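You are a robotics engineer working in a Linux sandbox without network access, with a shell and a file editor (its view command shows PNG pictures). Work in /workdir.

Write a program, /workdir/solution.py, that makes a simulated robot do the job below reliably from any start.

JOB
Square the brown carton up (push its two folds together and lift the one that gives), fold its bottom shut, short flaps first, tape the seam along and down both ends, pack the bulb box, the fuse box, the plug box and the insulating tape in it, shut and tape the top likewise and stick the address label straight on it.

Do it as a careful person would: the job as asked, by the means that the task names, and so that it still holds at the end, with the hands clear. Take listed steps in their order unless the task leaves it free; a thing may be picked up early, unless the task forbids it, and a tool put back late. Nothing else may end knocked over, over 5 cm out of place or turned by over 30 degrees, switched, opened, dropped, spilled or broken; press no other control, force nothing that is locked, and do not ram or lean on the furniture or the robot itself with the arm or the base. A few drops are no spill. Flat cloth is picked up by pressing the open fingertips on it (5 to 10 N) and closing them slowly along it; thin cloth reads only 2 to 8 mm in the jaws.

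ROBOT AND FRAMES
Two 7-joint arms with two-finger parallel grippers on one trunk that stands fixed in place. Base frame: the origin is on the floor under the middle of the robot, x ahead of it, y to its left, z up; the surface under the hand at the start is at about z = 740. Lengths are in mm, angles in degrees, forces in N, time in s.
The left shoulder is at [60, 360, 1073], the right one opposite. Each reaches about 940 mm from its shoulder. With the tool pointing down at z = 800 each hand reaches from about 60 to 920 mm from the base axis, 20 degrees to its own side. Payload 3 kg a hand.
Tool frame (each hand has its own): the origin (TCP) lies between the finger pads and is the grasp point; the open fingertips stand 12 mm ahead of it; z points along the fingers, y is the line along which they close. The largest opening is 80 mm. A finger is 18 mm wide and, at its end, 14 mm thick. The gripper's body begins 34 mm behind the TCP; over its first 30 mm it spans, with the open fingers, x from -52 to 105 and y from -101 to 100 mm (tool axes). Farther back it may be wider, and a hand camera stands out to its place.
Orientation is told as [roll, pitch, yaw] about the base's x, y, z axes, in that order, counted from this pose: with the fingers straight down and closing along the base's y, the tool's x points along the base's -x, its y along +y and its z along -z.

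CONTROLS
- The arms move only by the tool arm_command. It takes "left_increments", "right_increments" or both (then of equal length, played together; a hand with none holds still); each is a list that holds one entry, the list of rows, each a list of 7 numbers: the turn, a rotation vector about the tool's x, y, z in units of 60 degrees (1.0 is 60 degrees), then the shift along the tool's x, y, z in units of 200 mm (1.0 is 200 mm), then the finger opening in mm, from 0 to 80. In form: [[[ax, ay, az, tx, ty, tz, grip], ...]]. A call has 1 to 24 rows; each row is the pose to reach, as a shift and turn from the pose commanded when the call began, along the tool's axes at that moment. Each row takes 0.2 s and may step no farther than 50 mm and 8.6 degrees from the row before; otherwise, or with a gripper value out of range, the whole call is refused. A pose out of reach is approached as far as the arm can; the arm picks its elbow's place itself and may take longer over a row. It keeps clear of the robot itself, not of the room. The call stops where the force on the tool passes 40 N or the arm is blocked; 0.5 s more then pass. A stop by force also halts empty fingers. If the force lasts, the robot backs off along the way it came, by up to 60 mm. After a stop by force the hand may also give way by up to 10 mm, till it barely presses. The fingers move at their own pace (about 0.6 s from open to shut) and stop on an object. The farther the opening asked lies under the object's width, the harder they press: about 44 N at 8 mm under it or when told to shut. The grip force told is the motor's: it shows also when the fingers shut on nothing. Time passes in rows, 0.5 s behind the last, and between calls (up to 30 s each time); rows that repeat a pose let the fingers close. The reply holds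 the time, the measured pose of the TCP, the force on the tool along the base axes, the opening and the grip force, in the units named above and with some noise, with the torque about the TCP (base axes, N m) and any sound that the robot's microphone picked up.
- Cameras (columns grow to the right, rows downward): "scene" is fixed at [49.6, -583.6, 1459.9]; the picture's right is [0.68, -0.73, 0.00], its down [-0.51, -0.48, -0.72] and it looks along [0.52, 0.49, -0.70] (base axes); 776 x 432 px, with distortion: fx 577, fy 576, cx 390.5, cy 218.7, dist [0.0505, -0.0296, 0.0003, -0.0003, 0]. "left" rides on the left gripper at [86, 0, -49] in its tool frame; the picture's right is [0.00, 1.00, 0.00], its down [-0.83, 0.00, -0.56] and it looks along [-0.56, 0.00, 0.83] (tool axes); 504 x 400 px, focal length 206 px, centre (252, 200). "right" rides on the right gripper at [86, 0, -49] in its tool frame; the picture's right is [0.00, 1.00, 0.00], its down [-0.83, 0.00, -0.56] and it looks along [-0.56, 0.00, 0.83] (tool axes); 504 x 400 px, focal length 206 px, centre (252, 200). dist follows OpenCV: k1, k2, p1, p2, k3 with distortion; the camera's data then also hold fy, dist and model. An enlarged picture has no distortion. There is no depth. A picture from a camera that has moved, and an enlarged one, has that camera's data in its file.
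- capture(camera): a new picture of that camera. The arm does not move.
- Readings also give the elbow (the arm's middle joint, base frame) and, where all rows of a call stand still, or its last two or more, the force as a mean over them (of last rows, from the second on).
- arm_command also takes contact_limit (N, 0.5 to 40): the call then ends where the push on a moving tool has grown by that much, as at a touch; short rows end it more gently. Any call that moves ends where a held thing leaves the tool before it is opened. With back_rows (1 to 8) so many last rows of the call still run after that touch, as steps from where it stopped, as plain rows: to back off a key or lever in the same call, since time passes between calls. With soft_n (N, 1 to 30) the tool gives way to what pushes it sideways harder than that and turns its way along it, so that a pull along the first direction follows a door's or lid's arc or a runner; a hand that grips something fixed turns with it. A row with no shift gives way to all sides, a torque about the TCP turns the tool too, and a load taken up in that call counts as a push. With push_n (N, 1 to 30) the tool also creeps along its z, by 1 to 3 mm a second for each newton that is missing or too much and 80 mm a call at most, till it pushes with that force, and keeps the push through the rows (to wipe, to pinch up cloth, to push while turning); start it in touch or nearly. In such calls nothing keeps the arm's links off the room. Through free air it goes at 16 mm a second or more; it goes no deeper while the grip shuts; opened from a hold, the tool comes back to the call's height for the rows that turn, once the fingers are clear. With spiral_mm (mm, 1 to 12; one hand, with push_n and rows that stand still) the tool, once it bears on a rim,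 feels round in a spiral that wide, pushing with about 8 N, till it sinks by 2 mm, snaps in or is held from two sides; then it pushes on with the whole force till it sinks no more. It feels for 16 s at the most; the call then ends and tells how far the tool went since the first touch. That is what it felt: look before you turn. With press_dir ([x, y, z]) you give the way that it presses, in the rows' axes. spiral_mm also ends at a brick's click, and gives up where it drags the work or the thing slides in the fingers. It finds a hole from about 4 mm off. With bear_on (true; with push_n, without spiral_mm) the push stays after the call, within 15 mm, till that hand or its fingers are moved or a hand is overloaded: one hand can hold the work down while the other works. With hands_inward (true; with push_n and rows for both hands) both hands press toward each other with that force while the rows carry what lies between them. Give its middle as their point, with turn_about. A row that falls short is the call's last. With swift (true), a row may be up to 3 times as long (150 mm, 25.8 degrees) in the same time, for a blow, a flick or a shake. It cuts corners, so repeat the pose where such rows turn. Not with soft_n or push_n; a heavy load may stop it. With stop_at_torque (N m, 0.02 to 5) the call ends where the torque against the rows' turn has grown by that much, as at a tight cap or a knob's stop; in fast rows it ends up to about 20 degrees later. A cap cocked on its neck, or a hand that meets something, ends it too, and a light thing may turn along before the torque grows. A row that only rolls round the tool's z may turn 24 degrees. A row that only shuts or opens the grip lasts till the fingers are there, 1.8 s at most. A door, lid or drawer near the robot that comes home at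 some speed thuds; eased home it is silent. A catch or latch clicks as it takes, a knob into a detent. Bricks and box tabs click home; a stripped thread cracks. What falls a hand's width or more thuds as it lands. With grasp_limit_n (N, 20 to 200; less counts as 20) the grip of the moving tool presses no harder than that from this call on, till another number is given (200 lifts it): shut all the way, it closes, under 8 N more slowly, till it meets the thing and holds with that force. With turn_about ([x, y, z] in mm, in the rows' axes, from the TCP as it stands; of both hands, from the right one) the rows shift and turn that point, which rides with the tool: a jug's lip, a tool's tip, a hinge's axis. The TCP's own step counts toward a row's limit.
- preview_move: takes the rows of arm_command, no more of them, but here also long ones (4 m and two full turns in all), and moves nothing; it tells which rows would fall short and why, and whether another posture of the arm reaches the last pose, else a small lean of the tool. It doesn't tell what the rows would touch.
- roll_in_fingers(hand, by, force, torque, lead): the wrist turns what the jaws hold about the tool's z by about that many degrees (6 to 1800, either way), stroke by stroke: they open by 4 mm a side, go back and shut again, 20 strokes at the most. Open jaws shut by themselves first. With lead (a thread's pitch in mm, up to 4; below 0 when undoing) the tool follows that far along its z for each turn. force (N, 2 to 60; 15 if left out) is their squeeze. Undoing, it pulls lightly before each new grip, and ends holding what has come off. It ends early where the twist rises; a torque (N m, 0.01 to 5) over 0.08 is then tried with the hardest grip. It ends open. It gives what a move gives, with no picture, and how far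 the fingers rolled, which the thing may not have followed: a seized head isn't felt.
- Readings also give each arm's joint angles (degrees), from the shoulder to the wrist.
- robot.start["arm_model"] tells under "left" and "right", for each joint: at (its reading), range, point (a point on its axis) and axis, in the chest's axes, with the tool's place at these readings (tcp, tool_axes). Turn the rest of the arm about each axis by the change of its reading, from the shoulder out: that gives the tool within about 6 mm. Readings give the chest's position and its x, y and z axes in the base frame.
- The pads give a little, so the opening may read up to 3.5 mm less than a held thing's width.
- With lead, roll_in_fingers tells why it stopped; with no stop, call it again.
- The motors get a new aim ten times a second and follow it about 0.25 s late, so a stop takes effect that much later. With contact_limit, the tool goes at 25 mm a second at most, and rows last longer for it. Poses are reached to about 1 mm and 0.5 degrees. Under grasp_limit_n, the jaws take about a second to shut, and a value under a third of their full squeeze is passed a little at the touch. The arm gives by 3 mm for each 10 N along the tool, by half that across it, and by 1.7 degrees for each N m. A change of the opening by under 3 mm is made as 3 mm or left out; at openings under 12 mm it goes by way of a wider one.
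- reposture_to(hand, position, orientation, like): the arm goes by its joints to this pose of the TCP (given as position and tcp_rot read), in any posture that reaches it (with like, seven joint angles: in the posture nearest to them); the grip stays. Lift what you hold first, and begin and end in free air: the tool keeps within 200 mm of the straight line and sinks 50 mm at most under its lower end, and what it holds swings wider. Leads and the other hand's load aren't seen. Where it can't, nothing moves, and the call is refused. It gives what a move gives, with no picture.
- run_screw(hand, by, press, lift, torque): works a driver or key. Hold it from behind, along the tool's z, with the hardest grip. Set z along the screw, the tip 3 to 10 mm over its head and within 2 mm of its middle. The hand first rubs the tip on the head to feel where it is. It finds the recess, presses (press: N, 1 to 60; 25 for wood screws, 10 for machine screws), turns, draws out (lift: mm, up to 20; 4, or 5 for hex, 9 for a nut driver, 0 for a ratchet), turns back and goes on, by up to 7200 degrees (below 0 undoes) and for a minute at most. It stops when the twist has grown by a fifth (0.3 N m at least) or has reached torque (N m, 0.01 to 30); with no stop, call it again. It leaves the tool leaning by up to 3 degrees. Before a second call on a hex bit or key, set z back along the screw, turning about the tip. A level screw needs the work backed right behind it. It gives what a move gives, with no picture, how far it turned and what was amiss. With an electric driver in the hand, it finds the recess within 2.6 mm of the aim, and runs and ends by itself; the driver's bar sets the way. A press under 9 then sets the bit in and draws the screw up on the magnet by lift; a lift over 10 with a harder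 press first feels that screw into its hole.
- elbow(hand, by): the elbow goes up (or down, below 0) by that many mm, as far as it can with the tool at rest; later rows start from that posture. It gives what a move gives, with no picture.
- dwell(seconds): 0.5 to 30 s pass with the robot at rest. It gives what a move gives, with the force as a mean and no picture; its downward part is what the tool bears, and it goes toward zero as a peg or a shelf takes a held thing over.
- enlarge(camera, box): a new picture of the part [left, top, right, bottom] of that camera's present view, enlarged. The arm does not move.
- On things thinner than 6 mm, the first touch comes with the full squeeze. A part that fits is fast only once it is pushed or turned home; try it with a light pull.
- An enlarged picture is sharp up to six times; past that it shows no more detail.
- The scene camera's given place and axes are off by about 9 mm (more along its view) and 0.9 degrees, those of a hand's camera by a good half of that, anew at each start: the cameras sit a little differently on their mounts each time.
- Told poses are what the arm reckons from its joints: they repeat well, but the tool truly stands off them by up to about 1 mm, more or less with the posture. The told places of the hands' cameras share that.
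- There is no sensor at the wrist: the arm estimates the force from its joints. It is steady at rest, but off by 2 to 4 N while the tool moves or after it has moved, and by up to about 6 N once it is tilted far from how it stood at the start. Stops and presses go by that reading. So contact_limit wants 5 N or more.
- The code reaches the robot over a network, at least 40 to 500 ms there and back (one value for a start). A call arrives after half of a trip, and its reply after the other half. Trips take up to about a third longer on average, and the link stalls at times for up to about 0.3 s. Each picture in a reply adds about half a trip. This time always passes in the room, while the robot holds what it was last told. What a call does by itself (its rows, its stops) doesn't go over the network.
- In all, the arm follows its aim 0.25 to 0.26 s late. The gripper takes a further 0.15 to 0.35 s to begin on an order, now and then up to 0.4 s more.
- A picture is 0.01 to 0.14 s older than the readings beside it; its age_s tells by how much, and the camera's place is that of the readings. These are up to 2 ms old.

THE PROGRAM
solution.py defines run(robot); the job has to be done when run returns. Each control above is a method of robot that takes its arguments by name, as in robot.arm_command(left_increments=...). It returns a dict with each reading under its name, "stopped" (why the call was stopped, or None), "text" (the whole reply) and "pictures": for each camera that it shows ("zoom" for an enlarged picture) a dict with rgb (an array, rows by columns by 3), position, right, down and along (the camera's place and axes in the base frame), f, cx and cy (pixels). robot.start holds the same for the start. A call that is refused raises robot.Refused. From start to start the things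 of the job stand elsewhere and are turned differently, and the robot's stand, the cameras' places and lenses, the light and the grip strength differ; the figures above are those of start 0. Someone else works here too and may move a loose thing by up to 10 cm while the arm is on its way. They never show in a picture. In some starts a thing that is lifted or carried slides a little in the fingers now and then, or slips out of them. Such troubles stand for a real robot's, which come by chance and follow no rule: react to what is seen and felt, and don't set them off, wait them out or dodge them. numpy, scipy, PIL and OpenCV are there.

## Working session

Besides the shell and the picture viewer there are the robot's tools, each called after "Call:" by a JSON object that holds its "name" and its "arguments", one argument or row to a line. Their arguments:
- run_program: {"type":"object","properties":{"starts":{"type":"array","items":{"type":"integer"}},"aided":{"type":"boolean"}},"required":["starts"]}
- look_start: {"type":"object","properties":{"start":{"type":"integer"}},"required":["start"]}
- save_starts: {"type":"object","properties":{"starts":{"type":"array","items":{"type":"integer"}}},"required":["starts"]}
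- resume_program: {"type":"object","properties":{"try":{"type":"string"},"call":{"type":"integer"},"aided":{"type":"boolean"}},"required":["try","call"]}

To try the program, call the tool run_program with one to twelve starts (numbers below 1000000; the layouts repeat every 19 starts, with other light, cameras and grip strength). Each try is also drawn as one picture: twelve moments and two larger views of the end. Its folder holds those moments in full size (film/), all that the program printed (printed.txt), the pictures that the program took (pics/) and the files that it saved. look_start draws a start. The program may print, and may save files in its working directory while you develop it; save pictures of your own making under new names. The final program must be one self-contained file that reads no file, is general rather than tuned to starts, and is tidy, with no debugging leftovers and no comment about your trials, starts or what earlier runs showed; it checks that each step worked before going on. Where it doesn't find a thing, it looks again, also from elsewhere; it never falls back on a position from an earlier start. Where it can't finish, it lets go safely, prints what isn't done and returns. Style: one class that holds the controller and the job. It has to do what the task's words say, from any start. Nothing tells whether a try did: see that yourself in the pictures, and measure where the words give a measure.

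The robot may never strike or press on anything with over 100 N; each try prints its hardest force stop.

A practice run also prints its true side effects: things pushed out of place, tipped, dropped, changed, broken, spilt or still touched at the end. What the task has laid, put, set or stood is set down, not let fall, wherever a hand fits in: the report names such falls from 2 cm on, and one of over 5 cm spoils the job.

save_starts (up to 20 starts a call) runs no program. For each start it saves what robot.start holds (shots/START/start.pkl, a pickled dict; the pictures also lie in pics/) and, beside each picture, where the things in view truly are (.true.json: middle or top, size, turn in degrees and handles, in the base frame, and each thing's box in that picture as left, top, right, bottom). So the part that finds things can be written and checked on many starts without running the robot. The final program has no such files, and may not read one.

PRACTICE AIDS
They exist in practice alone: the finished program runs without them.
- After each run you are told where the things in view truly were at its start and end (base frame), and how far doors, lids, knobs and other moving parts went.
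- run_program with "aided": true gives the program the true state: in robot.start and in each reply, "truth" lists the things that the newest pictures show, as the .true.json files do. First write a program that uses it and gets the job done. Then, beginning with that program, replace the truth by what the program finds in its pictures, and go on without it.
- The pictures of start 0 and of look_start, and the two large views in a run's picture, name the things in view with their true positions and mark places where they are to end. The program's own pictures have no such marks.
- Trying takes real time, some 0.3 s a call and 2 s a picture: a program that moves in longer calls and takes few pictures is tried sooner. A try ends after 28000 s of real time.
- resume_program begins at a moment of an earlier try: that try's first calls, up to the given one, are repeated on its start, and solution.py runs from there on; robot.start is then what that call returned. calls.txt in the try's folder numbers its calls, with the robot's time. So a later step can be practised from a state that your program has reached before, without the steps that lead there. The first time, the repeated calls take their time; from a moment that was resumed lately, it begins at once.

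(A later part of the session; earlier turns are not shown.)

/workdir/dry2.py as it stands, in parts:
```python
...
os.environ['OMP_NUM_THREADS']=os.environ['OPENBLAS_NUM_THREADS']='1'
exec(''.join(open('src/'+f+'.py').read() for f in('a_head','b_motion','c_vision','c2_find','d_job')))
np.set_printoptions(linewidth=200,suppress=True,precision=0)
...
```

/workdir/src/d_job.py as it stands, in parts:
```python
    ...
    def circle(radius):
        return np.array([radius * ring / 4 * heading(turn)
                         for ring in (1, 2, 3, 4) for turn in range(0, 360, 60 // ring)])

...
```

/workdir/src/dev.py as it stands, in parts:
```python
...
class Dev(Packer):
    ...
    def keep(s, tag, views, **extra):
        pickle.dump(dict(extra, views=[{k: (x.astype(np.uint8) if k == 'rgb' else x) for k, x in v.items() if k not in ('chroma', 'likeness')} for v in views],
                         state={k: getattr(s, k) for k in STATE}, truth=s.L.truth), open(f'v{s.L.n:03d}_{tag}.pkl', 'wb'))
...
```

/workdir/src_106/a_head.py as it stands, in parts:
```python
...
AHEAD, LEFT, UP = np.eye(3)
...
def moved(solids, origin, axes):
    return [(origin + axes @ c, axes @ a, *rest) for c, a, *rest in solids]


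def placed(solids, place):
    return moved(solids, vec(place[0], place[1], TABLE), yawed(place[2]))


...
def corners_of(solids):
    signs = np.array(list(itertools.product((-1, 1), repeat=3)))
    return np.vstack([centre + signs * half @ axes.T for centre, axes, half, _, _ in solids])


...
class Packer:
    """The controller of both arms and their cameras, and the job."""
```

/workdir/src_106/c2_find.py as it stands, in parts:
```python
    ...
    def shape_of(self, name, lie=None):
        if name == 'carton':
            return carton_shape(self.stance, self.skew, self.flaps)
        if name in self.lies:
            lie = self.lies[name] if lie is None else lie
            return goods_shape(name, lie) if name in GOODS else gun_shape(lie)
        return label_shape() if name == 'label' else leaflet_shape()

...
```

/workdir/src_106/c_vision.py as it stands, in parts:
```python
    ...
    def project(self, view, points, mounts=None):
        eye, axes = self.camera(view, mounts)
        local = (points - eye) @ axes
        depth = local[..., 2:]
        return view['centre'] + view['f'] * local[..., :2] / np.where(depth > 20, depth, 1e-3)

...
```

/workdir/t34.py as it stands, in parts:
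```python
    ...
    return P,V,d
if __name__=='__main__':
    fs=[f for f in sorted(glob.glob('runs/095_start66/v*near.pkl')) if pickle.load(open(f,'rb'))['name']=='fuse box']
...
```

Call:
{"name": "run_program", "arguments": {
  "starts": [133,135,138,140,121,123],
  "aided": true
}}

```text
start 133: the program ran to its end; ended at 842 s after 392 calls; force stops 0; side effects: none; picture: runs/109_start133/film.png
truly, at the start (base frame, mm): brown carton middle [550.0, -158.0, 742.0], turned -116.0 degrees; bulb box middle [347.0, 17.0, 760.0], turned -76.0 degrees; brown carton inside top [510.0, -139.0, 818.0], turned -116.0 degrees; fuse box middle [394.0, 146.0, 752.0], turned 150.0 degrees; plug box middle [441.0, 56.0, 760.0], turned 168.0 degrees; insulating tape middle [579.0, 14.0, 749.0], turned 107.0 degrees; address label middle [592.0, 142.0, 815.0], turned -101.0 degrees; label feeder middle [618.0, 137.0, 777.0], turned -101.0 degrees; brown carton back wall middle [484.0, -293.0, 751.0], turned to 178.0 degrees (shut 90.0, open 0.0); brown carton left wall middle [566.0, -127.0, 748.0], turned to 2.0 degrees (shut 90.0, open 0.0); brown carton back bottom flap middle [404.0, -254.0, 751.0], turned to 0.0 degrees (shut 90.0, open 0.0); brown carton front bottom flap middle [470.0, -119.0, 742.0], turned to 0.0 degrees (shut 90.0, open 0.0); brown carton left bottom flap middle [489.0, -89.0, 748.0], turned to 0.0 degrees (shut 90.0, open 0.0); brown carton back top flap middle [564.0, -332.0, 751.0], turned to 0.0 degrees (shut 90.0, open 0.0); brown carton front top flap middle [630.0, -198.0, 742.0], turned to 0.0 degrees (shut 90.0, open 0.0); brown carton right wall middle [468.0, -325.0, 744.0], turned to 2.0 degrees (shut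 90.0, open 0.0)
truly, at the end (base frame, mm): brown carton middle [584.0, -170.0, 792.0], turned 1.0 degrees; bulb box middle [588.0, -273.0, 764.0], turned -89.0 degrees; brown carton inside top [585.0, -246.0, 748.0], turned 1.0 degrees; fuse box middle [587.0, -275.0, 796.0], turned 91.0 degrees; plug box middle [587.0, -201.0, 764.0], turned 0.0 degrees; insulating tape middle [584.0, -199.0, 793.0], turned 135.0 degrees; address label middle [592.0, 142.0, 815.0], turned -101.0 degrees; brown carton front top flap middle [583.0, -140.0, 867.0], turned to -50.8 degrees (shut 90.0, open 0.0); brown carton left top flap middle [474.0, -248.0, 877.0], turned to 0.1 degrees (shut 90.0, open 0.0); brown carton right top flap middle [697.0, -245.0, 877.0], turned to 1.2 degrees (shut 90.0, open 0.0); brown carton back top flap middle [589.0, -353.0, 867.0], turned to -51.4 degrees (shut 90.0, open 0.0); brown carton left wall middle [474.0, -248.0, 792.0], turned to 88.8 degrees (shut 90.0, open 0.0); brown carton right wall middle [698.0, -245.0, 792.0], turned to 88.8 degrees (shut 90.0, open 0.0); brown carton back wall middle [589.0, -323.0, 792.0], turned to 91.2 degrees (shut 90.0, open 0.0); brown carton front bottom flap middle [584.0, -208.0, 742.0], turned to 90.2 degrees (shut 90.0, open 0.0); brown carton left bottom flap middle [512.0, -247.0, 746.0], turned to 89.9 degrees (shut 90.0, open 0.0)
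truly, parts that move: brown carton back wall turns from 90 (shut) to 0 (open) degrees: 178 at the start, 46 to 178 on the way, 91.2 at the end; brown carton left wall turns from 90 (shut) to 0 (open) degrees: 2 at the start, 2 to 133.9 on the way, 88.8 at the end; brown carton back bottom flap turns from 90 (shut) to 0 (open) degrees: 0 at the start, -0.1 to 90.3 on the way, 90.2 at the end; brown carton front bottom flap turns from 90 (shut) to 0 (open) degrees: 0 at the start, 0 to 90.3 on the way, 90.2 at the end; brown carton left bottom flap turns from 90 (shut) to 0 (open) degrees: 0 at the start, 0 to 151.5 on the way, 89.9 at the end; brown carton back top flap turns from 90 (shut) to 0 (open) degrees: 0 at the start, -87.9 to 1.5 on the way, -51.4 at the end; brown carton front top flap turns from 90 (shut) to 0 (open) degrees: 0 at the start, -86.7 to 2.4 on the way, -50.8 at the end; brown carton right wall turns from 90 (shut) to 0 (open) degrees: 2 at the start, 2 to 133.9 on the way, 88.8 at the end

start 135: the program ran to its end; ended at 843 s after 411 calls; force stops 0; side effects: none; picture: runs/109_start135/film.png
truly, at the start (base frame, mm): bulb box middle [365.0, 139.0, 760.0], turned -1.0 degrees; brown carton inside top [471.0, -140.0, 818.0], turned -53.0 degrees; fuse box middle [394.0, 218.0, 752.0], turned 35.0 degrees; plug box middle [495.0, 236.0, 760.0], turned 6.0 degrees; insulating tape middle [486.0, 127.0, 749.0], turned -88.0 degrees; address label middle [608.0, 143.0, 815.0], turned -88.0 degrees; label feeder middle [634.0, 144.0, 777.0], turned -88.0 degrees; box file middle [863.0, 165.0, 890.0], turned -88.0 degrees; brown carton back wall middle [597.0, -232.0, 751.0], turned to 178.0 degrees (shut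 90.0, open 0.0); brown carton back bottom flap middle [526.0, -286.0, 751.0], turned to 0.0 degrees (shut 90.0, open 0.0); brown carton right bottom flap middle [551.0, -311.0, 744.0], turned to -0.0 degrees (shut 90.0, open 0.0); brown carton back top flap middle [668.0, -178.0, 751.0], turned to 0.0 degrees (shut 90.0, open 0.0); brown carton front bottom flap middle [436.0, -166.0, 742.0], turned to 0.0 degrees (shut 90.0, open 0.0); brown carton left wall middle [485.0, -85.0, 748.0], turned to 2.0 degrees (shut 90.0, open 0.0); brown carton left bottom flap middle [417.0, -136.0, 748.0], turned to 0.0 degrees (shut 90.0, open 0.0); red tape gun middle [495.0, -457.0, 769.0], turned 16.0 degrees
truly, at the end (base frame, mm): brown carton middle [573.0, -79.0, 792.0], turned -2.0 degrees; bulb box middle [566.0, -185.0, 764.0], turned 89.0 degrees; brown carton inside top [571.0, -156.0, 748.0], turned -2.0 degrees; fuse box middle [566.0, -186.0, 796.0], turned -91.0 degrees; plug box middle [567.0, -109.0, 764.0], turned 179.0 degrees; insulating tape middle [566.0, -118.0, 793.0], turned 28.0 degrees; address label middle [608.0, 143.0, 815.0], turned -88.0 degrees; brown carton front top flap middle [574.0, -50.0, 867.0], turned to -50.5 degrees (shut 90.0, open 0.0); brown carton left top flap middle [460.0, -153.0, 877.0], turned to -1.5 degrees (shut 90.0, open 0.0); brown carton right top flap middle [683.0, -159.0, 877.0], turned to 1.3 degrees (shut 90.0, open 0.0); brown carton back top flap middle [571.0, -262.0, 867.0], turned to -51.0 degrees (shut 90.0, open 0.0); brown carton left wall middle [461.0, -153.0, 792.0], turned to 88.6 degrees (shut 90.0, open 0.0); brown carton back wall middle [572.0, -233.0, 792.0], turned to 91.4 degrees (shut 90.0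, open 0.0); brown carton right wall middle [684.0, -159.0, 792.0], turned to 88.6 degrees (shut 90.0, open 0.0); brown carton front bottom flap middle [572.0, -117.0, 742.0], turned to 90.2 degrees (shut 90.0, open 0.0); brown carton left bottom flap middle [499.0, -153.0, 746.0], turned to 89.9 degrees (shut 90.0, open 0.0)
truly, parts that move: brown carton back wall turns from 90 (shut) to 0 (open) degrees: 178 at the start, 46.1 to 178 on the way, 91.4 at the end; brown carton back bottom flap turns from 90 (shut) to 0 (open) degrees: 0 at the start, 0 to 90.3 on the way, 90.2 at the end; brown carton right bottom flap turns from 90 (shut) to 0 (open) degrees: -0 at the start, -0.1 to 148.7 on the way, 89.9 at the end; brown carton back top flap turns from 90 (shut) to 0 (open) degrees: 0 at the start, -87.9 to 1.1 on the way, -51 at the end; brown carton front bottom flap turns from 90 (shut) to 0 (open) degrees: 0 at the start, 0 to 90.3 on the way, 90.2 at the end; brown carton left wall turns from 90 (shut) to 0 (open) degrees: 2 at the start, 2 to 133.9 on the way, 88.6 at the end; brown carton left bottom flap turns from 90 (shut) to 0 (open) degrees: 0 at the start, 0 to 148.1 on the way, 89.9 at the end; brown carton left top flap turns from 90 (shut) to 0 (open) degrees: 0 at the start, -1.5 to 0 on the way, -1.5 at the end

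start 138: the program ran to its end; ended at 873 s after 391 calls; force stops 0; side effects: none; picture: runs/109_start138/film.png
truly, at the start (base frame, mm): bulb box middle [429.0, 35.0, 760.0], turned -114.0 degrees; brown carton inside top [422.0, -187.0, 818.0], turned -70.0 degrees; fuse box middle [455.0, 156.0, 752.0], turned -109.0 degrees; plug box middle [531.0, 182.0, 760.0], turned 94.0 degrees; insulating tape middle [567.0, 45.0, 749.0], turned -177.0 degrees; address label middle [676.0, 57.0, 815.0], turned -92.0 degrees; brown carton back top flap middle [599.0, -282.0, 751.0], turned to 0.0 degrees (shut 90.0, open 0.0); brown carton back wall middle [515.0, -313.0, 751.0], turned to 178.0 degrees (shut 90.0, open 0.0); label feeder middle [702.0, 56.0, 777.0], turned -92.0 degrees; box file middle [913.0, 115.0, 890.0], turned -88.0 degrees; brown carton front top flap middle [547.0, -141.0, 742.0], turned to 0.0 degrees (shut 90.0, open 0.0); brown carton back bottom flap middle [432.0, -343.0, 751.0], turned to 0.0 degrees (shut 90.0, open 0.0); brown carton left top flap middle [532.0, -110.0, 748.0], turned to 0.0 degrees (shut 90.0, open 0.0); brown carton right bottom flap middle [448.0, -375.0, 744.0], turned to -0.0 degrees (shut 90.0, open 0.0); carton leaflet middle [870.0, -244.0, 873.0], turned -87.0 degrees; brown carton left wall middle [452.0, -139.0, 748.0], turned to 2.0 degrees (shut 90.0, open 0.0)
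truly, at the end (base frame, mm): brown carton middle [588.0, -151.0, 792.0], turned -1.0 degrees; bulb box middle [590.0, -259.0, 764.0], turned -91.0 degrees; brown carton inside top [586.0, -227.0, 748.0], turned -1.0 degrees; fuse box middle [589.0, -259.0, 796.0], turned 179.0 degrees; plug box middle [591.0, -185.0, 764.0], turned 179.0 degrees; insulating tape middle [591.0, -187.0, 793.0], turned -83.0 degrees; address label middle [676.0, 57.0, 815.0], turned -92.0 degrees; brown carton front top flap middle [588.0, -121.0, 867.0], turned to -51.5 degrees (shut 90.0, open 0.0); brown carton right top flap middle [699.0, -230.0, 877.0], turned to 1.3 degrees (shut 90.0, open 0.0); brown carton left top flap middle [476.0, -225.0, 877.0], turned to 0.0 degrees (shut 90.0, open 0.0); brown carton back top flap middle [588.0, -334.0, 867.0], turned to -51.6 degrees (shut 90.0, open 0.0); brown carton right wall middle [700.0, -230.0, 792.0], turned to 88.2 degrees (shut 90.0, open 0.0); brown carton back wall middle [589.0, -304.0, 792.0], turned to 91.8 degrees (shut 90.0, open 0.0); brown carton left wall middle [476.0, -225.0, 792.0], turned to 88.2 degrees (shut 90.0, open 0.0); brown carton front bottom flap middle [587.0, -189.0, 742.0], turned to 90.2 degrees (shut 90.0, open 0.0); brown carton right bottom flap middle [662.0, -230.0, 746.0], turned to 89.9 degrees (shut 90.0, open 0.0)
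truly, parts that move: brown carton back top flap turns from 90 (shut) to 0 (open) degrees: 0 at the start, -88 to 1 on the way, -51.6 at the end; brown carton back wall turns from 90 (shut) to 0 (open) degrees: 178 at the start, 46.2 to 178 on the way, 91.8 at the end; brown carton front top flap turns from 90 (shut) to 0 (open) degrees: 0 at the start, -87.8 to 2.2 on the way, -51.5 at the end; brown carton back bottom flap turns from 90 (shut) to 0 (open) degrees: 0 at the start, -0.1 to 90.3 on the way, 90.2 at the end; brown carton left top flap turns from 90 (shut) to 0 (open) degrees: 0 at the start, 0 to 0 on the way, 0 at the end; brown carton right bottom flap turns from 90 (shut) to 0 (open) degrees: -0 at the start, -0 to 148.9 on the way, 89.9 at the end; brown carton left wall turns from 90 (shut) to 0 (open) degrees: 2 at the start, 2 to 133.8 on the way, 88.2 at the end; brown carton front bottom flap turns from 90 (shut) to 0 (open) degrees: 0 at the start, 0 to 90.3 on the way, 90.2 at the end
Trouble: the bulb box has slid in the jaws

start 140: the program ran to its end; ended at 1034 s after 545 calls; force stops 0; side effects: none; picture: runs/109_start140/film.png
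truly, at the start (base frame, mm): brown carton middle [385.0, -107.0, 742.0], turned -79.0 degrees; bulb box middle [327.0, 94.0, 760.0], turned 59.0 degrees; brown carton inside top [341.0, -116.0, 819.0], turned -79.0 degrees; fuse box middle [331.0, 236.0, 752.0], turned 39.0 degrees; plug box middle [452.0, 227.0, 760.0], turned -172.0 degrees; insulating tape middle [424.0, 134.0, 749.0], turned 46.0 degrees; address label middle [574.0, 202.0, 815.0], turned -83.0 degrees; carton leaflet middle [757.0, -188.0, 873.0], turned -94.0 degrees; brown carton back top flap middle [502.0, -237.0, 751.0], turned to 0.0 degrees (shut 90.0, open 0.0); box file middle [813.0, 165.0, 890.0], turned -88.0 degrees; label feeder middle [600.0, 206.0, 777.0], turned -83.0 degrees; brown carton back wall middle [414.0, -254.0, 751.0], turned to 178.0 degrees (shut 90.0, open 0.0); brown carton front top flap middle [472.0, -90.0, 742.0], turned to 0.0 degrees (shut 90.0, open 0.0); red tape gun middle [451.0, -428.0, 769.0], turned 19.0 degrees; brown carton left top flap middle [462.0, -56.0, 748.0], turned to 0.0 degrees (shut 90.0, open 0.0); cabin door lever middle [971.0, 461.0, 1021.0], turned to -0.0 degrees (shut 0.0, open 40.0)
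truly, at the end (base frame, mm): brown carton middle [495.0, 15.0, 792.0], turned -1.0 degrees; bulb box middle [497.0, -91.0, 764.0], turned 89.0 degrees; brown carton inside top [494.0, -61.0, 748.0], turned -1.0 degrees; fuse box middle [496.0, -95.0, 796.0], turned -92.0 degrees; plug box middle [498.0, -17.0, 764.0], turned -1.0 degrees; insulating tape middle [498.0, -18.0, 793.0], turned 165.0 degrees; address label middle [574.0, 202.0, 815.0], turned -83.0 degrees; brown carton front top flap middle [496.0, 45.0, 867.0], turned to -51.4 degrees (shut 90.0, open 0.0); brown carton right top flap middle [608.0, -63.0, 877.0], turned to 1.2 degrees (shut 90.0, open 0.0); brown carton left top flap middle [385.0, -60.0, 877.0], turned to 0.0 degrees (shut 90.0, open 0.0); brown carton back top flap middle [498.0, -168.0, 867.0], turned to -51.6 degrees (shut 90.0, open 0.0); brown carton back wall middle [499.0, -138.0, 792.0], turned to 92.4 degrees (shut 90.0, open 0.0); brown carton left wall middle [385.0, -60.0, 792.0], turned to 87.6 degrees (shut 90.0, open 0.0); brown carton right wall middle [609.0, -63.0, 792.0], turned to 87.6 degrees (shut 90.0, open 0.0); brown carton front bottom flap middle [495.0, -23.0, 742.0], turned to 90.2 degrees (shut 90.0, open 0.0); brown carton left bottom flap middle [423.0, -59.0, 746.0], turned to 89.9 degrees (shut 90.0, open 0.0)
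truly, parts that move: brown carton back top flap turns from 90 (shut) to 0 (open) degrees: 0 at the start, -87.9 to 1.7 on the way, -51.6 at the end; brown carton back wall turns from 90 (shut) to 0 (open) degrees: 178 at the start, 45.5 to 178 on the way, 92.4 at the end; brown carton front top flap turns from 90 (shut) to 0 (open) degrees: 0 at the start, -88.5 to 2.4 on the way, -51.4 at the end; brown carton left top flap turns from 90 (shut) to 0 (open) degrees: 0 at the start, 0 to 0 on the way, 0 at the end; cabin door lever turns from 0 (shut) to 40 (open) degrees: -0 at the start, -0 to -0 on the way, -0 at the end; brown carton back bottom flap turns from 90 (shut) to 0 (open) degrees: 0 at the start, 0 to 90.3 on the way, 90.2 at the end; brown carton left wall turns from 90 (shut) to 0 (open) degrees: 2 at the start, 2 to 134.5 on the way, 87.6 at the end; brown carton front bottom flap turns from 90 (shut) to 0 (open) degrees: 0 at the start, 0 to 90.3 on the way, 90.2 at the end
Trouble: the plug box has slid in the jaws
Trouble: the plug box has slid in the jaws

start 121: the program ran to its end; ended at 859 s after 441 calls; force stops 0; side effects: none; picture: runs/109_start121/film.png
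truly, at the start (base frame, mm): brown carton middle [385.0, -107.0, 742.0], turned -79.0 degrees; bulb box middle [327.0, 94.0, 760.0], turned 59.0 degrees; brown carton inside top [341.0, -116.0, 819.0], turned -79.0 degrees; fuse box middle [331.0, 236.0, 752.0], turned 39.0 degrees; plug box middle [452.0, 228.0, 760.0], turned -172.0 degrees; insulating tape middle [424.0, 134.0, 749.0], turned 46.0 degrees; address label middle [574.0, 203.0, 815.0], turned -83.0 degrees; carton leaflet middle [757.0, -188.0, 873.0], turned -94.0 degrees; brown carton back top flap middle [502.0, -236.0, 751.0], turned to 0.0 degrees (shut 90.0, open 0.0); label feeder middle [600.0, 206.0, 777.0], turned -83.0 degrees; brown carton back wall middle [414.0, -254.0, 751.0], turned to 178.0 degrees (shut 90.0, open 0.0); box file middle [813.0, 165.0, 890.0], turned -88.0 degrees; brown carton front top flap middle [472.0, -89.0, 742.0], turned to 0.0 degrees (shut 90.0, open 0.0); red tape gun middle [451.0, -428.0, 769.0], turned 19.0 degrees; brown carton left top flap middle [462.0, -56.0, 748.0], turned to 0.0 degrees (shut 90.0, open 0.0); brown carton left wall middle [378.0, -72.0, 748.0], turned to 2.0 degrees (shut 90.0, open 0.0)
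truly, at the end (base frame, mm): brown carton middle [529.0, -95.0, 792.0], turned -4.0 degrees; bulb box middle [522.0, -203.0, 764.0], turned 86.0 degrees; brown carton inside top [523.0, -171.0, 748.0], turned -4.0 degrees; fuse box middle [522.0, -206.0, 796.0], turned -94.0 degrees; plug box middle [517.0, -129.0, 766.0], turned 178.0 degrees; insulating tape middle [517.0, -133.0, 795.0], turned 167.0 degrees; address label middle [574.0, 203.0, 815.0], turned -83.0 degrees; brown carton front top flap middle [531.0, -65.0, 867.0], turned to -51.1 degrees (shut 90.0, open 0.0); brown carton left top flap middle [412.0, -164.0, 877.0], turned to -1.3 degrees (shut 90.0, open 0.0); brown carton right top flap middle [635.0, -180.0, 877.0], turned to 1.2 degrees (shut 90.0, open 0.0); brown carton back top flap middle [518.0, -278.0, 867.0], turned to -51.1 degrees (shut 90.0, open 0.0); brown carton left wall middle [413.0, -164.0, 792.0], turned to 88.9 degrees (shut 90.0, open 0.0); brown carton back wall middle [520.0, -248.0, 792.0], turned to 91.1 degrees (shut 90.0, open 0.0); brown carton right wall middle [636.0, -180.0, 792.0], turned to 88.9 degrees (shut 90.0, open 0.0); brown carton front bottom flap middle [526.0, -133.0, 742.0], turned to 90.2 degrees (shut 90.0, open 0.0); brown carton left bottom flap middle [451.0, -166.0, 746.0], turned to 89.9 degrees (shut 90.0, open 0.0)
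truly, parts that move: brown carton back top flap turns from 90 (shut) to 0 (open) degrees: 0 at the start, -88.1 to 1.4 on the way, -51.1 at the end; brown carton back wall turns from 90 (shut) to 0 (open) degrees: 178 at the start, 46.1 to 178 on the way, 91.1 at the end; brown carton front top flap turns from 90 (shut) to 0 (open) degrees: 0 at the start, -87.3 to 3 on the way, -51.1 at the end; brown carton left top flap turns from 90 (shut) to 0 (open) degrees: 0 at the start, -1.3 to 0 on the way, -1.3 at the end; brown carton left wall turns from 90 (shut) to 0 (open) degrees: 2 at the start, 2 to 133.9 on the way, 88.9 at the end; brown carton back bottom flap turns from 90 (shut) to 0 (open) degrees: 0 at the start, -0.1 to 90.4 on the way, 90.2 at the end; brown carton front bottom flap turns from 90 (shut) to 0 (open) degrees: 0 at the start, 0 to 90.4 on the way, 90.2 at the end; brown carton right top flap turns from 90 (shut) to 0 (open) degrees: -0 at the start, -0 to 1.2 on the way, 1.2 at the end

start 123: the program ran to its end; ended at 1125 s after 584 calls; force stops 0; side effects: none; picture: runs/109_start123/film.png
truly, at the start (base frame, mm): brown carton middle [461.0, -103.0, 742.0], turned -90.0 degrees; bulb box middle [444.0, 76.0, 760.0], turned 78.0 degrees; brown carton inside top [416.0, -104.0, 818.0], turned -90.0 degrees; fuse box middle [318.0, 143.0, 752.0], turned -169.0 degrees; plug box middle [469.0, 197.0, 760.0], turned 178.0 degrees; insulating tape middle [554.0, 91.0, 749.0], turned -35.0 degrees; address label middle [571.0, 205.0, 815.0], turned -86.0 degrees; label feeder middle [597.0, 207.0, 777.0], turned -86.0 degrees; box file middle [813.0, 165.0, 890.0], turned -88.0 degrees; brown carton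 back top flap middle [551.0, -253.0, 751.0], turned to 0.0 degrees (shut 90.0, open 0.0); brown carton back wall middle [462.0, -253.0, 751.0], turned to 178.0 degrees (shut 90.0, open 0.0); carton leaflet middle [793.0, -189.0, 873.0], turned -83.0 degrees; brown carton front top flap middle [550.0, -103.0, 742.0], turned to 0.0 degrees (shut 90.0, open 0.0); brown carton left top flap middle [546.0, -68.0, 748.0], turned to 0.0 degrees (shut 90.0, open 0.0); brown carton left wall middle [461.0, -68.0, 748.0], turned to 2.0 degrees (shut 90.0, open 0.0); brown carton back bottom flap middle [373.0, -254.0, 751.0], turned to 0.0 degrees (shut 90.0, open 0.0)
truly, at the end (base frame, mm): brown carton middle [565.0, -149.0, 792.0], turned 1.0 degrees; bulb box middle [568.0, -256.0, 764.0], turned 91.0 degrees; brown carton inside top [566.0, -225.0, 748.0], turned 1.0 degrees; fuse box middle [568.0, -259.0, 796.0], turned -90.0 degrees; plug box middle [568.0, -180.0, 764.0], turned 0.0 degrees; insulating tape middle [559.0, -180.0, 793.0], turned -14.0 degrees; address label middle [571.0, 205.0, 815.0], turned -86.0 degrees; brown carton front top flap middle [565.0, -119.0, 867.0], turned to -51.2 degrees (shut 90.0, open 0.0); brown carton left top flap middle [456.0, -227.0, 877.0], turned to -0.0 degrees (shut 90.0, open 0.0); brown carton right top flap middle [679.0, -224.0, 877.0], turned to 1.2 degrees (shut 90.0, open 0.0); brown carton back top flap middle [571.0, -332.0, 867.0], turned to -51.3 degrees (shut 90.0, open 0.0); brown carton left wall middle [456.0, -227.0, 792.0], turned to 88.8 degrees (shut 90.0, open 0.0); brown carton back wall middle [570.0, -302.0, 792.0], turned to 91.2 degrees (shut 90.0, open 0.0); brown carton right wall middle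 [680.0, -224.0, 792.0], turned to 88.8 degrees (shut 90.0, open 0.0); brown carton front bottom flap middle [566.0, -187.0, 742.0], turned to 90.2 degrees (shut 90.0, open 0.0); brown carton left bottom flap middle [494.0, -226.0, 746.0], turned to 89.9 degrees (shut 90.0, open 0.0)
truly, parts that move: brown carton back top flap turns from 90 (shut) to 0 (open) degrees: 0 at the start, -87.9 to 1 on the way, -51.3 at the end; brown carton back wall turns from 90 (shut) to 0 (open) degrees: 178 at the start, 45.8 to 178 on the way, 91.2 at the end; brown carton front top flap turns from 90 (shut) to 0 (open) degrees: 0 at the start, -87.5 to 2.4 on the way, -51.2 at the end; brown carton left top flap turns from 90 (shut) to 0 (open) degrees: 0 at the start, 0 to 0 on the way, -0 at the end; brown carton left wall turns from 90 (shut) to 0 (open) degrees: 2 at the start, 2 to 134.2 on the way, 88.8 at the end; brown carton back bottom flap turns from 90 (shut) to 0 (open) degrees: 0 at the start, -0.1 to 90.3 on the way, 90.2 at the end; brown carton front bottom flap turns from 90 (shut) to 0 (open) degrees: 0 at the start, 0 to 90.3 on the way, 90.2 at the end; brown carton left bottom flap turns from 90 (shut) to 0 (open) degrees: 0 at the start, 0 to 148.4 on the way, 89.9 at the end
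Trouble: the fuse box has slid in the jaws
Trouble: the fuse box has slid in the jaws
Trouble: the fuse box has slid in the jaws
Trouble: stopped (left hand): the held thing left the tool; the commanded pose is now the measured one
```

```bash
cd /workdir && for r in runs/109_*; do echo == $r; grep -hE '^# (slide|inside|FAIL|LETGO|again)' $r/log.txt | cut -c1-170; done
```

```text
== runs/109_start121
# slide bulb box [0.6 -2 ] true [-0 -2.6] q0.29
# inside bulb box True [0 -31.6 764 ] True
# slide fuse box [7.6 0.3] true [0 -3.6] q0.20
# inside fuse box True [0.1 -34.6 796 ] True
# slide plug box [-20.1 6.9] true [0 1] q0.07
# again plug box
# inside plug box False [-191.6 193.4 760 ] True
# inside plug box False [-191.6 193.4 760 ] True
# again plug box [327.6 21.3 -90 ] (60, 52, 40) tilt 0 q0.66 err [0.6 1.3 0 ] 
# slide plug box [1.4 -1 ] true [0.8 2.4] q0.14
# inside plug box True [0.8 47.4 766 ] True
# slide insulating tape [0.9 1.2] true [-0.1 1.4] q0.22
# inside insulating tape True [0.8 43.4 795 ] True
== runs/109_start123
# slide bulb box [-1.2 0.4] true [0 -0.8] q0.29
# inside bulb box True [0 -30.8 764 ] True
# slide fuse box [14.2 0.8] true [1.1 -0.8] q0.13
# FAIL RuntimeError('the fuse box has slid in the jaws') pack:2108/set_down:2077
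# LETGO ('right', 'fuse box')
# slide fuse box [2.1 -10.2] true [-1.5 0.2] q0.31
# again fuse box
# inside fuse box False [-229.8 321.5 752 ] True
# inside fuse box False [-229.8 321.5 752 ] True
# again fuse box [331.2 100.1 8.7] (66, 42, 24) tilt 0 q0.48 err [0.2 1.1 -0.3] 
# slide fuse box [-9 0.1] true [0.6 -2 ] q0.28
# FAIL RuntimeError('the fuse box has slid in the jaws') pack:2108/set_down:2077
# LETGO ('right', 'fuse box')
# slide fuse box [0.5 -9 ] true [2.9 0.6] q0.36
# slide fuse box [17.6 1.5] true [1 0.2] q0.15
# FAIL RuntimeError('the fuse box has slid in the jaws') pack:2108/set_down:2077
# LETGO ('right', 'fuse box')
# slide fuse box [2 -9.8] true [-0.6 0.5] q0.29
# slide fuse box [-0.1 1.6] true [1.2 -0.8] q0.30
# inside fuse box True [0.2 -32.8 796 ] True
# FAIL RuntimeError('stopped (left hand): the held thing left the tool; the commanded pose is now the measured one') pack:2108/set_down:2071/stage:477/reposture:459
# LETGO ('left', 'plug box')
# again plug box
# inside plug box False [-103.9 315.6 760 ] True
# again plug box [456.5 92.2 -56.8] (60, 52, 40) tilt 0 q0.66 err [0.5 0.2 0.2] 
# again plug box
# inside plug box False [-103.4 315.7 760 ] True
# again plug box [456.4 91.9 -56.8] (60, 52, 40) tilt 0 q0.66 err [0.4 -0.1 0.2] 
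# slide plug box [-1.1 -2.3] true [1 2.2] q0.23
# inside plug box True [1 45.2 764 ] True
# slide insulating tape [-2.6 1.4] true [1 2.2] q0.19
# inside insulating tape True [1 44.2 793 ] True
== runs/109_start133
# slide bulb box [3.2 -5.7] true [0.4 0.4] q0.23
# inside bulb box True [0.4 -27.6 764 ] True
# slide fuse box [-7.1 3 ] true [0.4 1.4] q0.17
# inside fuse box True [0.4 -30.6 796 ] True
# slide plug box [-0.2 0.5] true [-0.3 0.4] q0.14
# inside plug box True [0.7 44.4 764 ] True
# slide insulating tape [1.4 1.3] true [-0.3 -1.6] q0.22
# inside insulating tape True [-0.3 39.4 793 ] True
== runs/109_start135
# again bulb box
# inside bulb box False [-184.2 204.7 760 ] True
# again bulb box [385 48.9 -4 ] (85, 40, 40) tilt 0 q0.43 err [0 0.9 -0 ] 
# slide bulb box [1.7 0.7] true [0.5 -1.6] q0.20
# inside bulb box True [0.5 -30.6 764 ] True
# slide fuse box [0.4 2.3] true [0.6 -1.6] q0.22
# inside fuse box True [0.6 -32.6 796 ] True
# slide plug box [0.9 0.3] true [0 0.4] q0.15
# inside plug box True [0.9 51.4 764 ] True
# slide insulating tape [-2.5 3.1] true [0.1 0.4] q0.23
# inside insulating tape True [0.1 42.4 793 ] True
== runs/109_start138
# slide bulb box [16 -2.9] true [-0.2 -1.9] q0.28
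# FAIL RuntimeError('the bulb box has slid in the jaws') pack:2108/set_down:2077
# LETGO ('right', 'bulb box')
# slide bulb box [0.4 -0 ] true [-1.2 -2.9] q0.23
# slide bulb box [0.1 -0.1] true [-1 -1.9] q0.20
# inside bulb box True [0.1 -30.9 764 ] True
# slide fuse box [-1.6 -0.5] true [0.1 1.1] q0.11
# inside fuse box True [-0.9 -30.9 796 ] True
# slide plug box [-5.3 1.8] true [-1.5 0.1] q0.06
# inside plug box True [-0.5 43.1 764 ] True
# slide insulating tape [0.4 0.3] true [-0.4 -1.9] q0.23
# inside insulating tape True [-0.4 41.1 793 ] True
== runs/109_start140
# again tape gun
# again tape gun [433.6 -510.4 49.7] 0 tilt 0 q0.45 err [-0.9 1.9 0.7] 
# slide bulb box [-1.4 1.4] true [1 -1] q0.37
# slide bulb box [0.3 0.6] true [-0.5 -1.2] q0.24
# inside bulb box True [0.5 -30.2 764 ] True
# slide fuse box [-0.9 -0.3] true [-0.4 -2.2] q0.20
# inside fuse box True [0.6 -35.2 796 ] True
# slide plug box [-1.3 0.1] true [0 -2] q0.24
# slide plug box [10.1 -25.5] true [-0.5 -2.2] q0.17
# FAIL RuntimeError('the plug box has slid in the jaws') pack:2108/set_down:2077
# LETGO ('left', 'plug box')
# slide plug box [25.1 11.7] true [1.1 0.3] q0.17
# again plug box
# inside plug box False [-170.9 295.6 760 ] True
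# inside plug box False [-170.9 295.6 760 ] True
# again plug box [328.3 238 90.3] (60, 52, 40) tilt 0 q0.66 err [-1.7 1 0.3] 
# slide plug box [10 -24.6] true [-0.4 -1.1] q0.17
# FAIL RuntimeError('the plug box has slid in the jaws') pack:2108/set_down:2077
# LETGO ('left', 'plug box')
# slide plug box [23.3 12.1] true [0.1 -0.8] q0.13
# again plug box
# inside plug box False [-194.7 283.1 760 ] True
# inside plug box False [-194.7 283.1 760 ] True
# again plug box [304.7 225.8 91.2] (60, 52, 40) tilt 0 q0.71 err [-1.3 0.8 0.2] 
# slide plug box [2.2 -2.7] true [0.6 1.8] q0.11
# inside plug box True [0.6 43.8 764 ] True
# slide insulating tape [1.9 -0.1] true [0.6 0.8] q0.15
# inside insulating tape True [0.6 42.8 793 ] True
```

```bash
cd /workdir && cat > t42.py <<'E'
import sys,glob,pickle,numpy as np,cv2
src=''.join(open('src/'+f+'.py').read() for f in('a_head','b_motion','c_vision','c2_find','d_job'))
exec(src)
def load(f):
    d=pickle.load(open(f,'rb')); P=Packer.__new__(Packer); P.__dict__.update(d['state'])
    for v in d['views']:
        v['rgb']=v['rgb'].astype(np.float32); logs=np.log(cv2.GaussianBlur(v['rgb'],(0,0),0.8)+4); v['chroma']=logs[...,[0,2]]-logs[...,[1]]; v['likeness']={}
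    return d,P
if __name__=='__main__':
    ims=[]
    for f in sum([sorted(glob.glob(f'runs/{r}/v*_held.pkl')) for r in sys.argv[1:]],[])[:12]:
        d,P=load(f); v=d['views'][0]; im=np.clip((v['rgb']/255)**0.8*255,0,255).astype(np.uint8).copy()
        sh=placed(moved(P.shape_of(d['name']),d['height']*UP,np.eye(3)),d['place'])
        for p in P.project(v,corners_of(sh)).reshape(-1,2): cv2.circle(im,tuple(int(x) for x in p),2,(255,0,255),-1)
        cv2.putText(im,f[5:].replace('_held.pkl','')+' '+d['name'],(5,14),0,0.45,(255,255,0),1)
        ims.append(im)
    while len(ims)%4: ims.append(ims[0]*0)
    cv2.imwrite('v/a.png',np.vstack([np.hstack(ims[i:i+4]) for i in range(0,len(ims),4)])[...,::-1])
E
python3 t42.py 109_start138 109_start140
```

```text
(no output)
```

View /workdir/v/a.png

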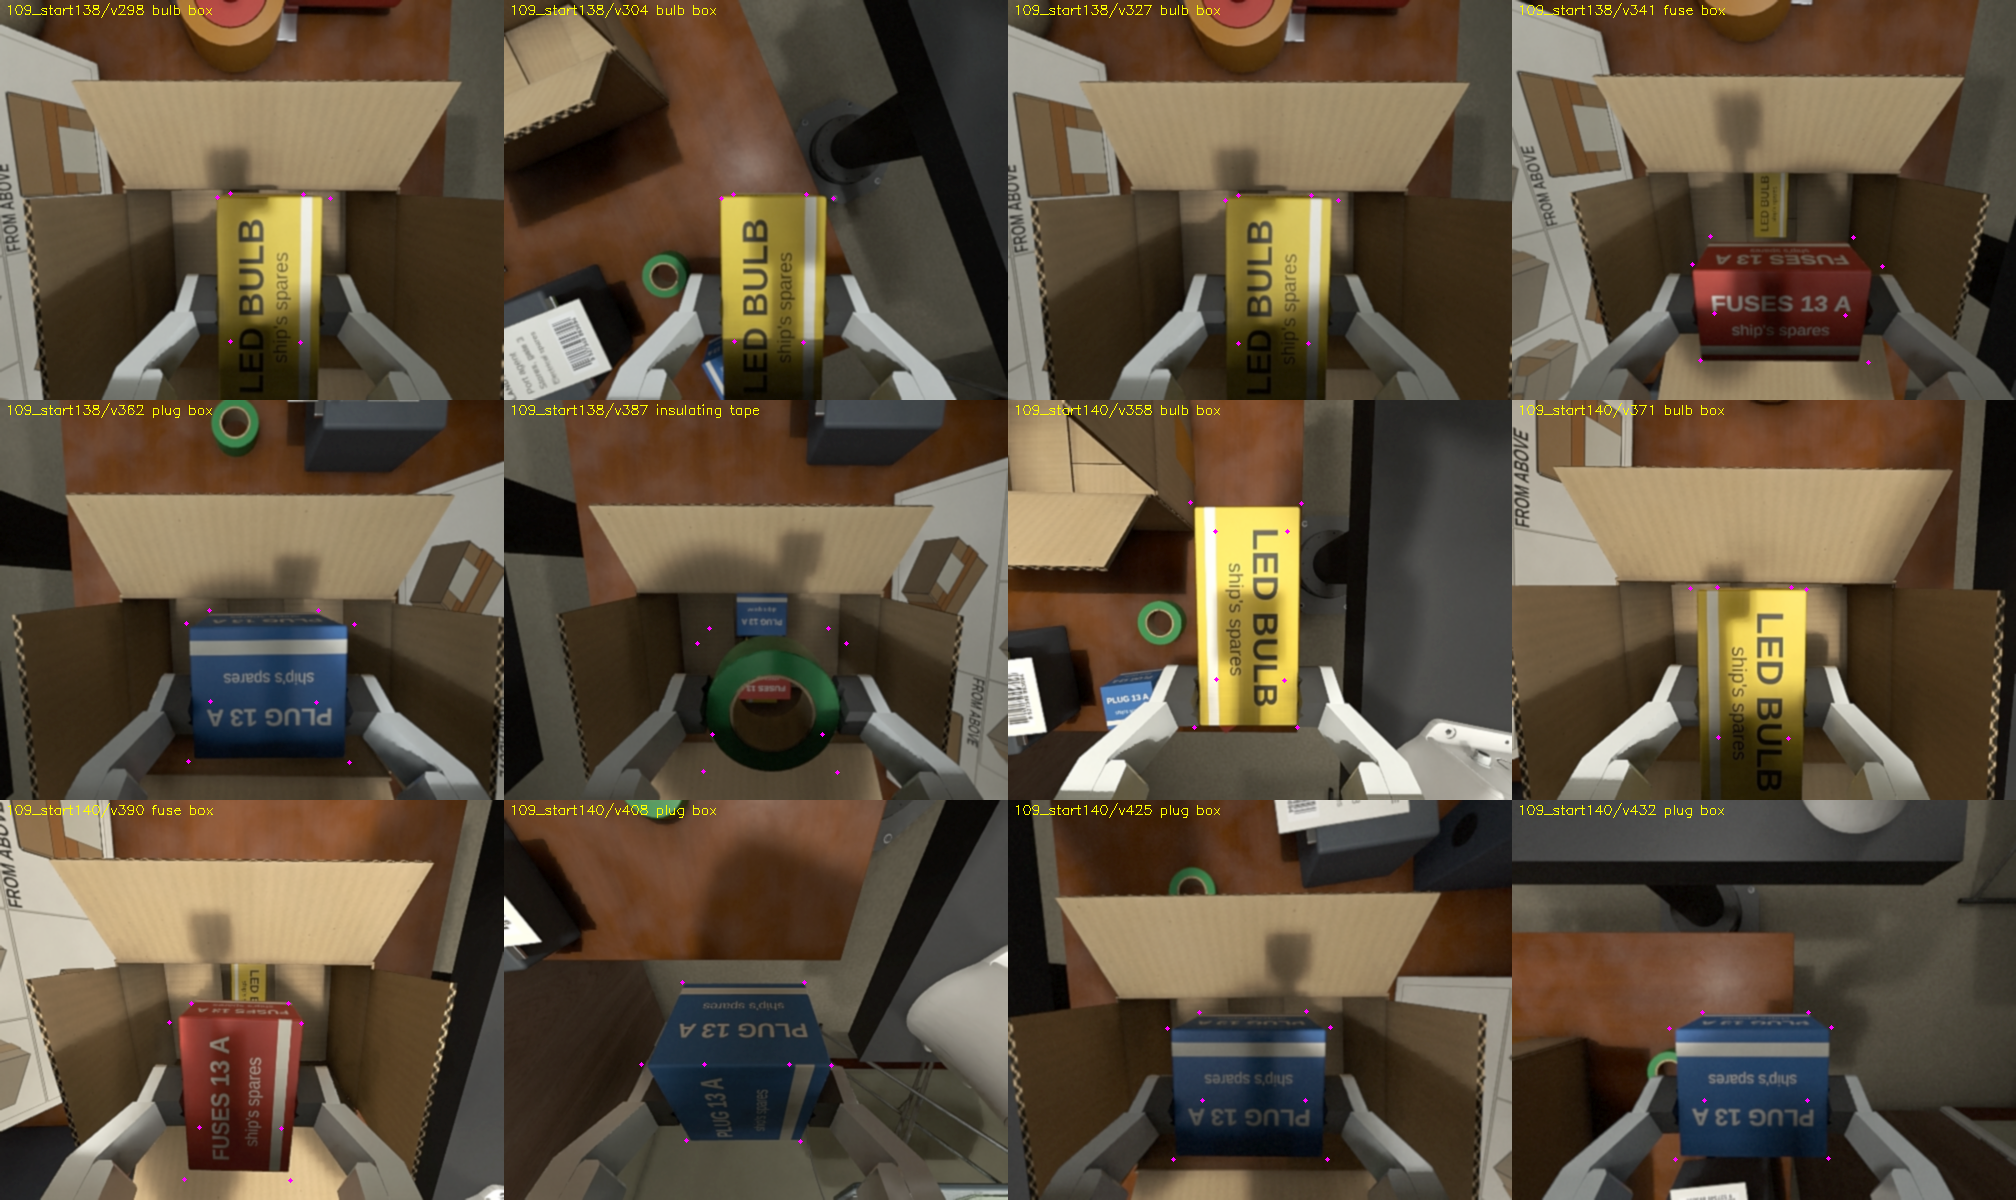

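```bash
cd /workdir && grep -n "def corners_of" -A8 src/a_head.py; grep -n "def shape_of" -A16 src/c2_find.py src/d_job.py src/b_motion.py; grep -n "def goods_shape" -A14 src/a_head.py; grep -n "^GOODS\|^SLOTS\|^COLOURS" -A4 src/a_head.py; grep -n "def moved" -A4 src/a_head.py;  grep -n "def prism" -A8 src/a_head.py; grep -n "def look" -A22 src/c2_find.py; ls runs/108_start133 runs/108_start133/pics; grep -n "def let_go" -A45 src/d_job.py
```

```text
247:def corners_of(solids):
248-    signs = np.array(list(itertools.product((-1, 1), repeat=3)))
249-    return np.vstack([centre + signs * half @ axes.T for centre, axes, half, _, _ in solids])
250-
251-
252-def bounds(solids):
253-    low, high = corners_of(solids).min(0), corners_of(solids).max(0)
254-    return solid((low + high) / 2, (high - low) / 2)
255-
src/c2_find.py:38:    def shape_of(self, name, lie=None):
src/c2_find.py-39-        if name == 'carton':
src/c2_find.py-40-            return carton_shape(self.stance, self.skew, self.flaps)
src/c2_find.py-41-        if name in self.lies:
src/c2_find.py-42-            lie = self.lies[name] if lie is None else lie
src/c2_find.py-43-            return goods_shape(name, lie) if name in GOODS else gun_shape(lie)
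src/c2_find.py-44-        return label_shape() if name == 'label' else leaflet_shape()
src/c2_find.py-45-
src/c2_find.py-46-    def note(self, name, place):
src/c2_find.py-47-        """Records where a thing is, and what the arms have to keep clear of there."""
src/c2_find.py-48-        shape = self.shape_of(name)
src/c2_find.py-49-        self.places[name] = vec(*place)
src/c2_find.py-50-        self.things[name] = placed([bounds(shape)] if name in ('carton', 'label') else shape, place)
src/c2_find.py-51-        if name == 'leaflet':
src/c2_find.py-52-            self.things[name] += placed(BACK_OF_DESK, (*place[:2], 0))
src/c2_find.py-53-
src/c2_find.py-54-    def survey(self):
162:def goods_shape(name, size):
163-    return [solid(UP * size[2] / 2, vec(*size) / 2, colour=GOODS[name][1], sides=24 if 'tape' in name else 4)]
164-
165-
166-def gun_shape(roll=0):
167-    """The tape gun, from a spot on its handle.  It lies on its plate, or is rolled by 180 or by 90 either way."""
168-    nose = solid((175, -22 * cos(roll), 29), (34, 24, 29))
169-    if roll == 0:
170-        return [solid((-33, 0, 29), (64, 9, 15), colour='red'),
171-                solid((90, 24.5, 27.5), (53, 53, 25), colour='orange', sides=24),
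172-                solid((90, 24.5, 52.8), (38, 38, 0.2), colour='red', sides=24), nose]
173-    if roll == 180:
174-        return [solid((-42, 0, 21), (55, 9, 15), colour='red'),
175-                solid((90, -24.5, 26), (53, 53, 25), colour='orange', sides=24),
176-                solid((80, -10, 54), (67, 33, 1)), nose]
26:COLOURS = {
27-    'kraft': (0.21, -0.40, 0.11, 0.14), 'wood': (0.60, -0.60, 0.14, 0.35),
28-    'white': (0.01, -0.07, 0.08, 0.08), 'slate': (-0.12, 0.10, 0.14, 0.16),
29-    'yellow': (0.15, -1.05, 0.12, 0.35), 'red': (0.88, -0.15, 0.35, 0.13),
30-    'blue': (-0.45, 0.40, 0.22, 0.18), 'green': (-0.58, -0.54, 0.32, 0.28),
--
42:GOODS = {
43-    'bulb box': ((85, 40, 40), 'yellow'), 'fuse box': ((66, 42, 24), 'crimson'),
44-    'plug box': ((60, 52, 40), 'blue'), 'insulating tape': ((54, 54, 19), 'green'),
45-}
46-# Where each goes in the carton: how far left of its middle, on what, and how long it may lie across.
47:SLOTS = {'bulb box': (-29, None, 85), 'fuse box': (-32, 'bulb box', 66),
48-         'plug box': (45, None, 54), 'insulating tape': (42, 'plug box', 54)}
49-LABEL_LEVEL, LABEL_ASIDE = TABLE + 75, 36.0
50-
51-# The tape gun, in the frame of a hand that comes square on its handle: its roller, and spheres (x, y, z, radius)
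119:def moved(solids, origin, axes):
120-    return [(origin + axes @ c, axes @ a, *rest) for c, a, *rest in solids]
121-
122-
123-def placed(solids, place):
215:def prism(sides):
216-    """Corners, and normals of the side faces, of a prism of half size one."""
217-    turns = np.arange(sides) * 360 / sides
218-    radius = 2 ** 0.5 if sides == 4 else 1
219-    corners = radius * np.column_stack([cos(turns - 180 / sides), sin(turns - 180 / sides)])
220-    return corners, np.column_stack([cos(turns), sin(turns)])
221-
222-
223-def ray_depths(eye, points, solids):
23:    def look(self, hand, solids=None, margin=45):
24-        """A view from where the hand is: all of it, or enlarged to the solids and a margin round them."""
25-        if solids is None:
26-            return self.view_from(hand, self.robot.capture(camera=hand)['pictures'][hand], self.opening(hand))
27-        position, axes = self.pose(hand)
28-        lens = self.lens[hand]
29-        centre = vec(lens['cx'], lens['cy'])
30-        local = (corners_of(solids) - position - axes @ CAMERA_AT) @ axes @ CAMERA_AXES
31-        around = np.vstack([local + (margin, margin, 0), local - (margin, margin, 0)])
32-        pixels = np.clip(centre + lens['f'] * around[:, :2] / np.maximum(around[:, 2:], 30), 0, 2 * centre)
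33-        half = centre * np.clip((np.ptp(pixels, axis=0) / (2 * centre)).max(), 0.2, 0.99)
34-        middle = np.clip((pixels.min(0) + pixels.max(0)) / 2, half + 0.5, 2 * centre - half - 0.5)
35-        reply = self.robot.enlarge(camera=hand, box=[*(middle - half).tolist(), *(middle + half).tolist()])
36-        return self.view_from(hand, reply['pictures']['zoom'], self.opening(hand))
37-
38-    def shape_of(self, name, lie=None):
39-        if name == 'carton':
40-            return carton_shape(self.stance, self.skew, self.flaps)
41-        if name in self.lies:
42-            lie = self.lies[name] if lie is None else lie
43-            return goods_shape(name, lie) if name in GOODS else gun_shape(lie)
44-        return label_shape() if name == 'label' else leaflet_shape()
45-
runs/108_start133:
calls.txt
film
film.png
pics
printed.txt
solution.py

runs/108_start133/pics:
367_right.json
367_right.png
369_right.json
369_right.png
371_right.json
371_right.png
373_right.json
373_right.png
375_right.json
375_right.png
377_right.json
377_right.png
379_right.json
379_right.png
382_right.json
382_right.png
384_right.json
384_right.png
1075:    def let_go(self):
1076-        """Takes the hands off the work, puts back what they hold, and finds what they have dropped."""
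1077-        self.now = self.robot.dwell(seconds=1)
1078-        self.rise()
1079-        if self.held:
1080-            hand, name, put_back = self.held
1081-            if name == 'label' or self.holds(hand):
1082-                put_back()
1083-            else:
1084-                self.grip(hand, 80, grasp_limit_n=200)
1085-                self.empty(hand)
1086-                self.places[name] = vec(*self.aim[hand][0][:2], 0)
1087-                self.find_again(name)
1088-        if self.desk:
1089-            self.see_carton()
1090-
1091-    def attempt(self, step):
1092-        """Runs a step, if the hands are empty, and tells whether it has worked."""
1093-        for action in [step] * (not self.held) + [self.let_go] * 2:
1094-            try:
1095-                return bool(action())
1096-            except (RuntimeError, ValueError, LookupError, self.robot.Refused) as trouble:
1097-                print(f'Trouble: {trouble}')
1098-        return False
1099-
1100-    def steps(self):
1101-        def shutting(end):
1102-            return [(f'folding the short {end} flaps', self.fold_short),
1103-                    (f'folding the long {end} flaps', self.fold_long), (f'taping the {end}', self.tape)]
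1104-
1105-        return [('finding the things', self.survey), ('squaring the carton', self.square_up),
1106-                ('standing it up', self.stand_up), *shutting('bottom'), ('putting the tape gun back', self.fetch_gun),
1107-                ('tipping it on end', self.tip_on_end), ('tipping it upright', self.tip_upright),
1108-                ('spreading the flaps', self.spread_flaps),
1109-                *[(f'packing the {name}', functools.partial(self.pack, name)) for name in GOODS],
1110-                ('raising the flaps', self.raise_flaps), *shutting('top'), ('sticking the label on', self.label),
1111-                ('putting the tape gun back', self.fetch_gun), ('clearing the hands', self.clear)]
1112-
1113-    def clear(self):
1114-        self.stage([])
1115-        return True
1116-
1117-    def run(self):
1118-        steps = self.steps()
1119-        for number, (_, step) in enumerate(steps):
1120-            if not any(self.attempt(step) for _ in range(4)):
```

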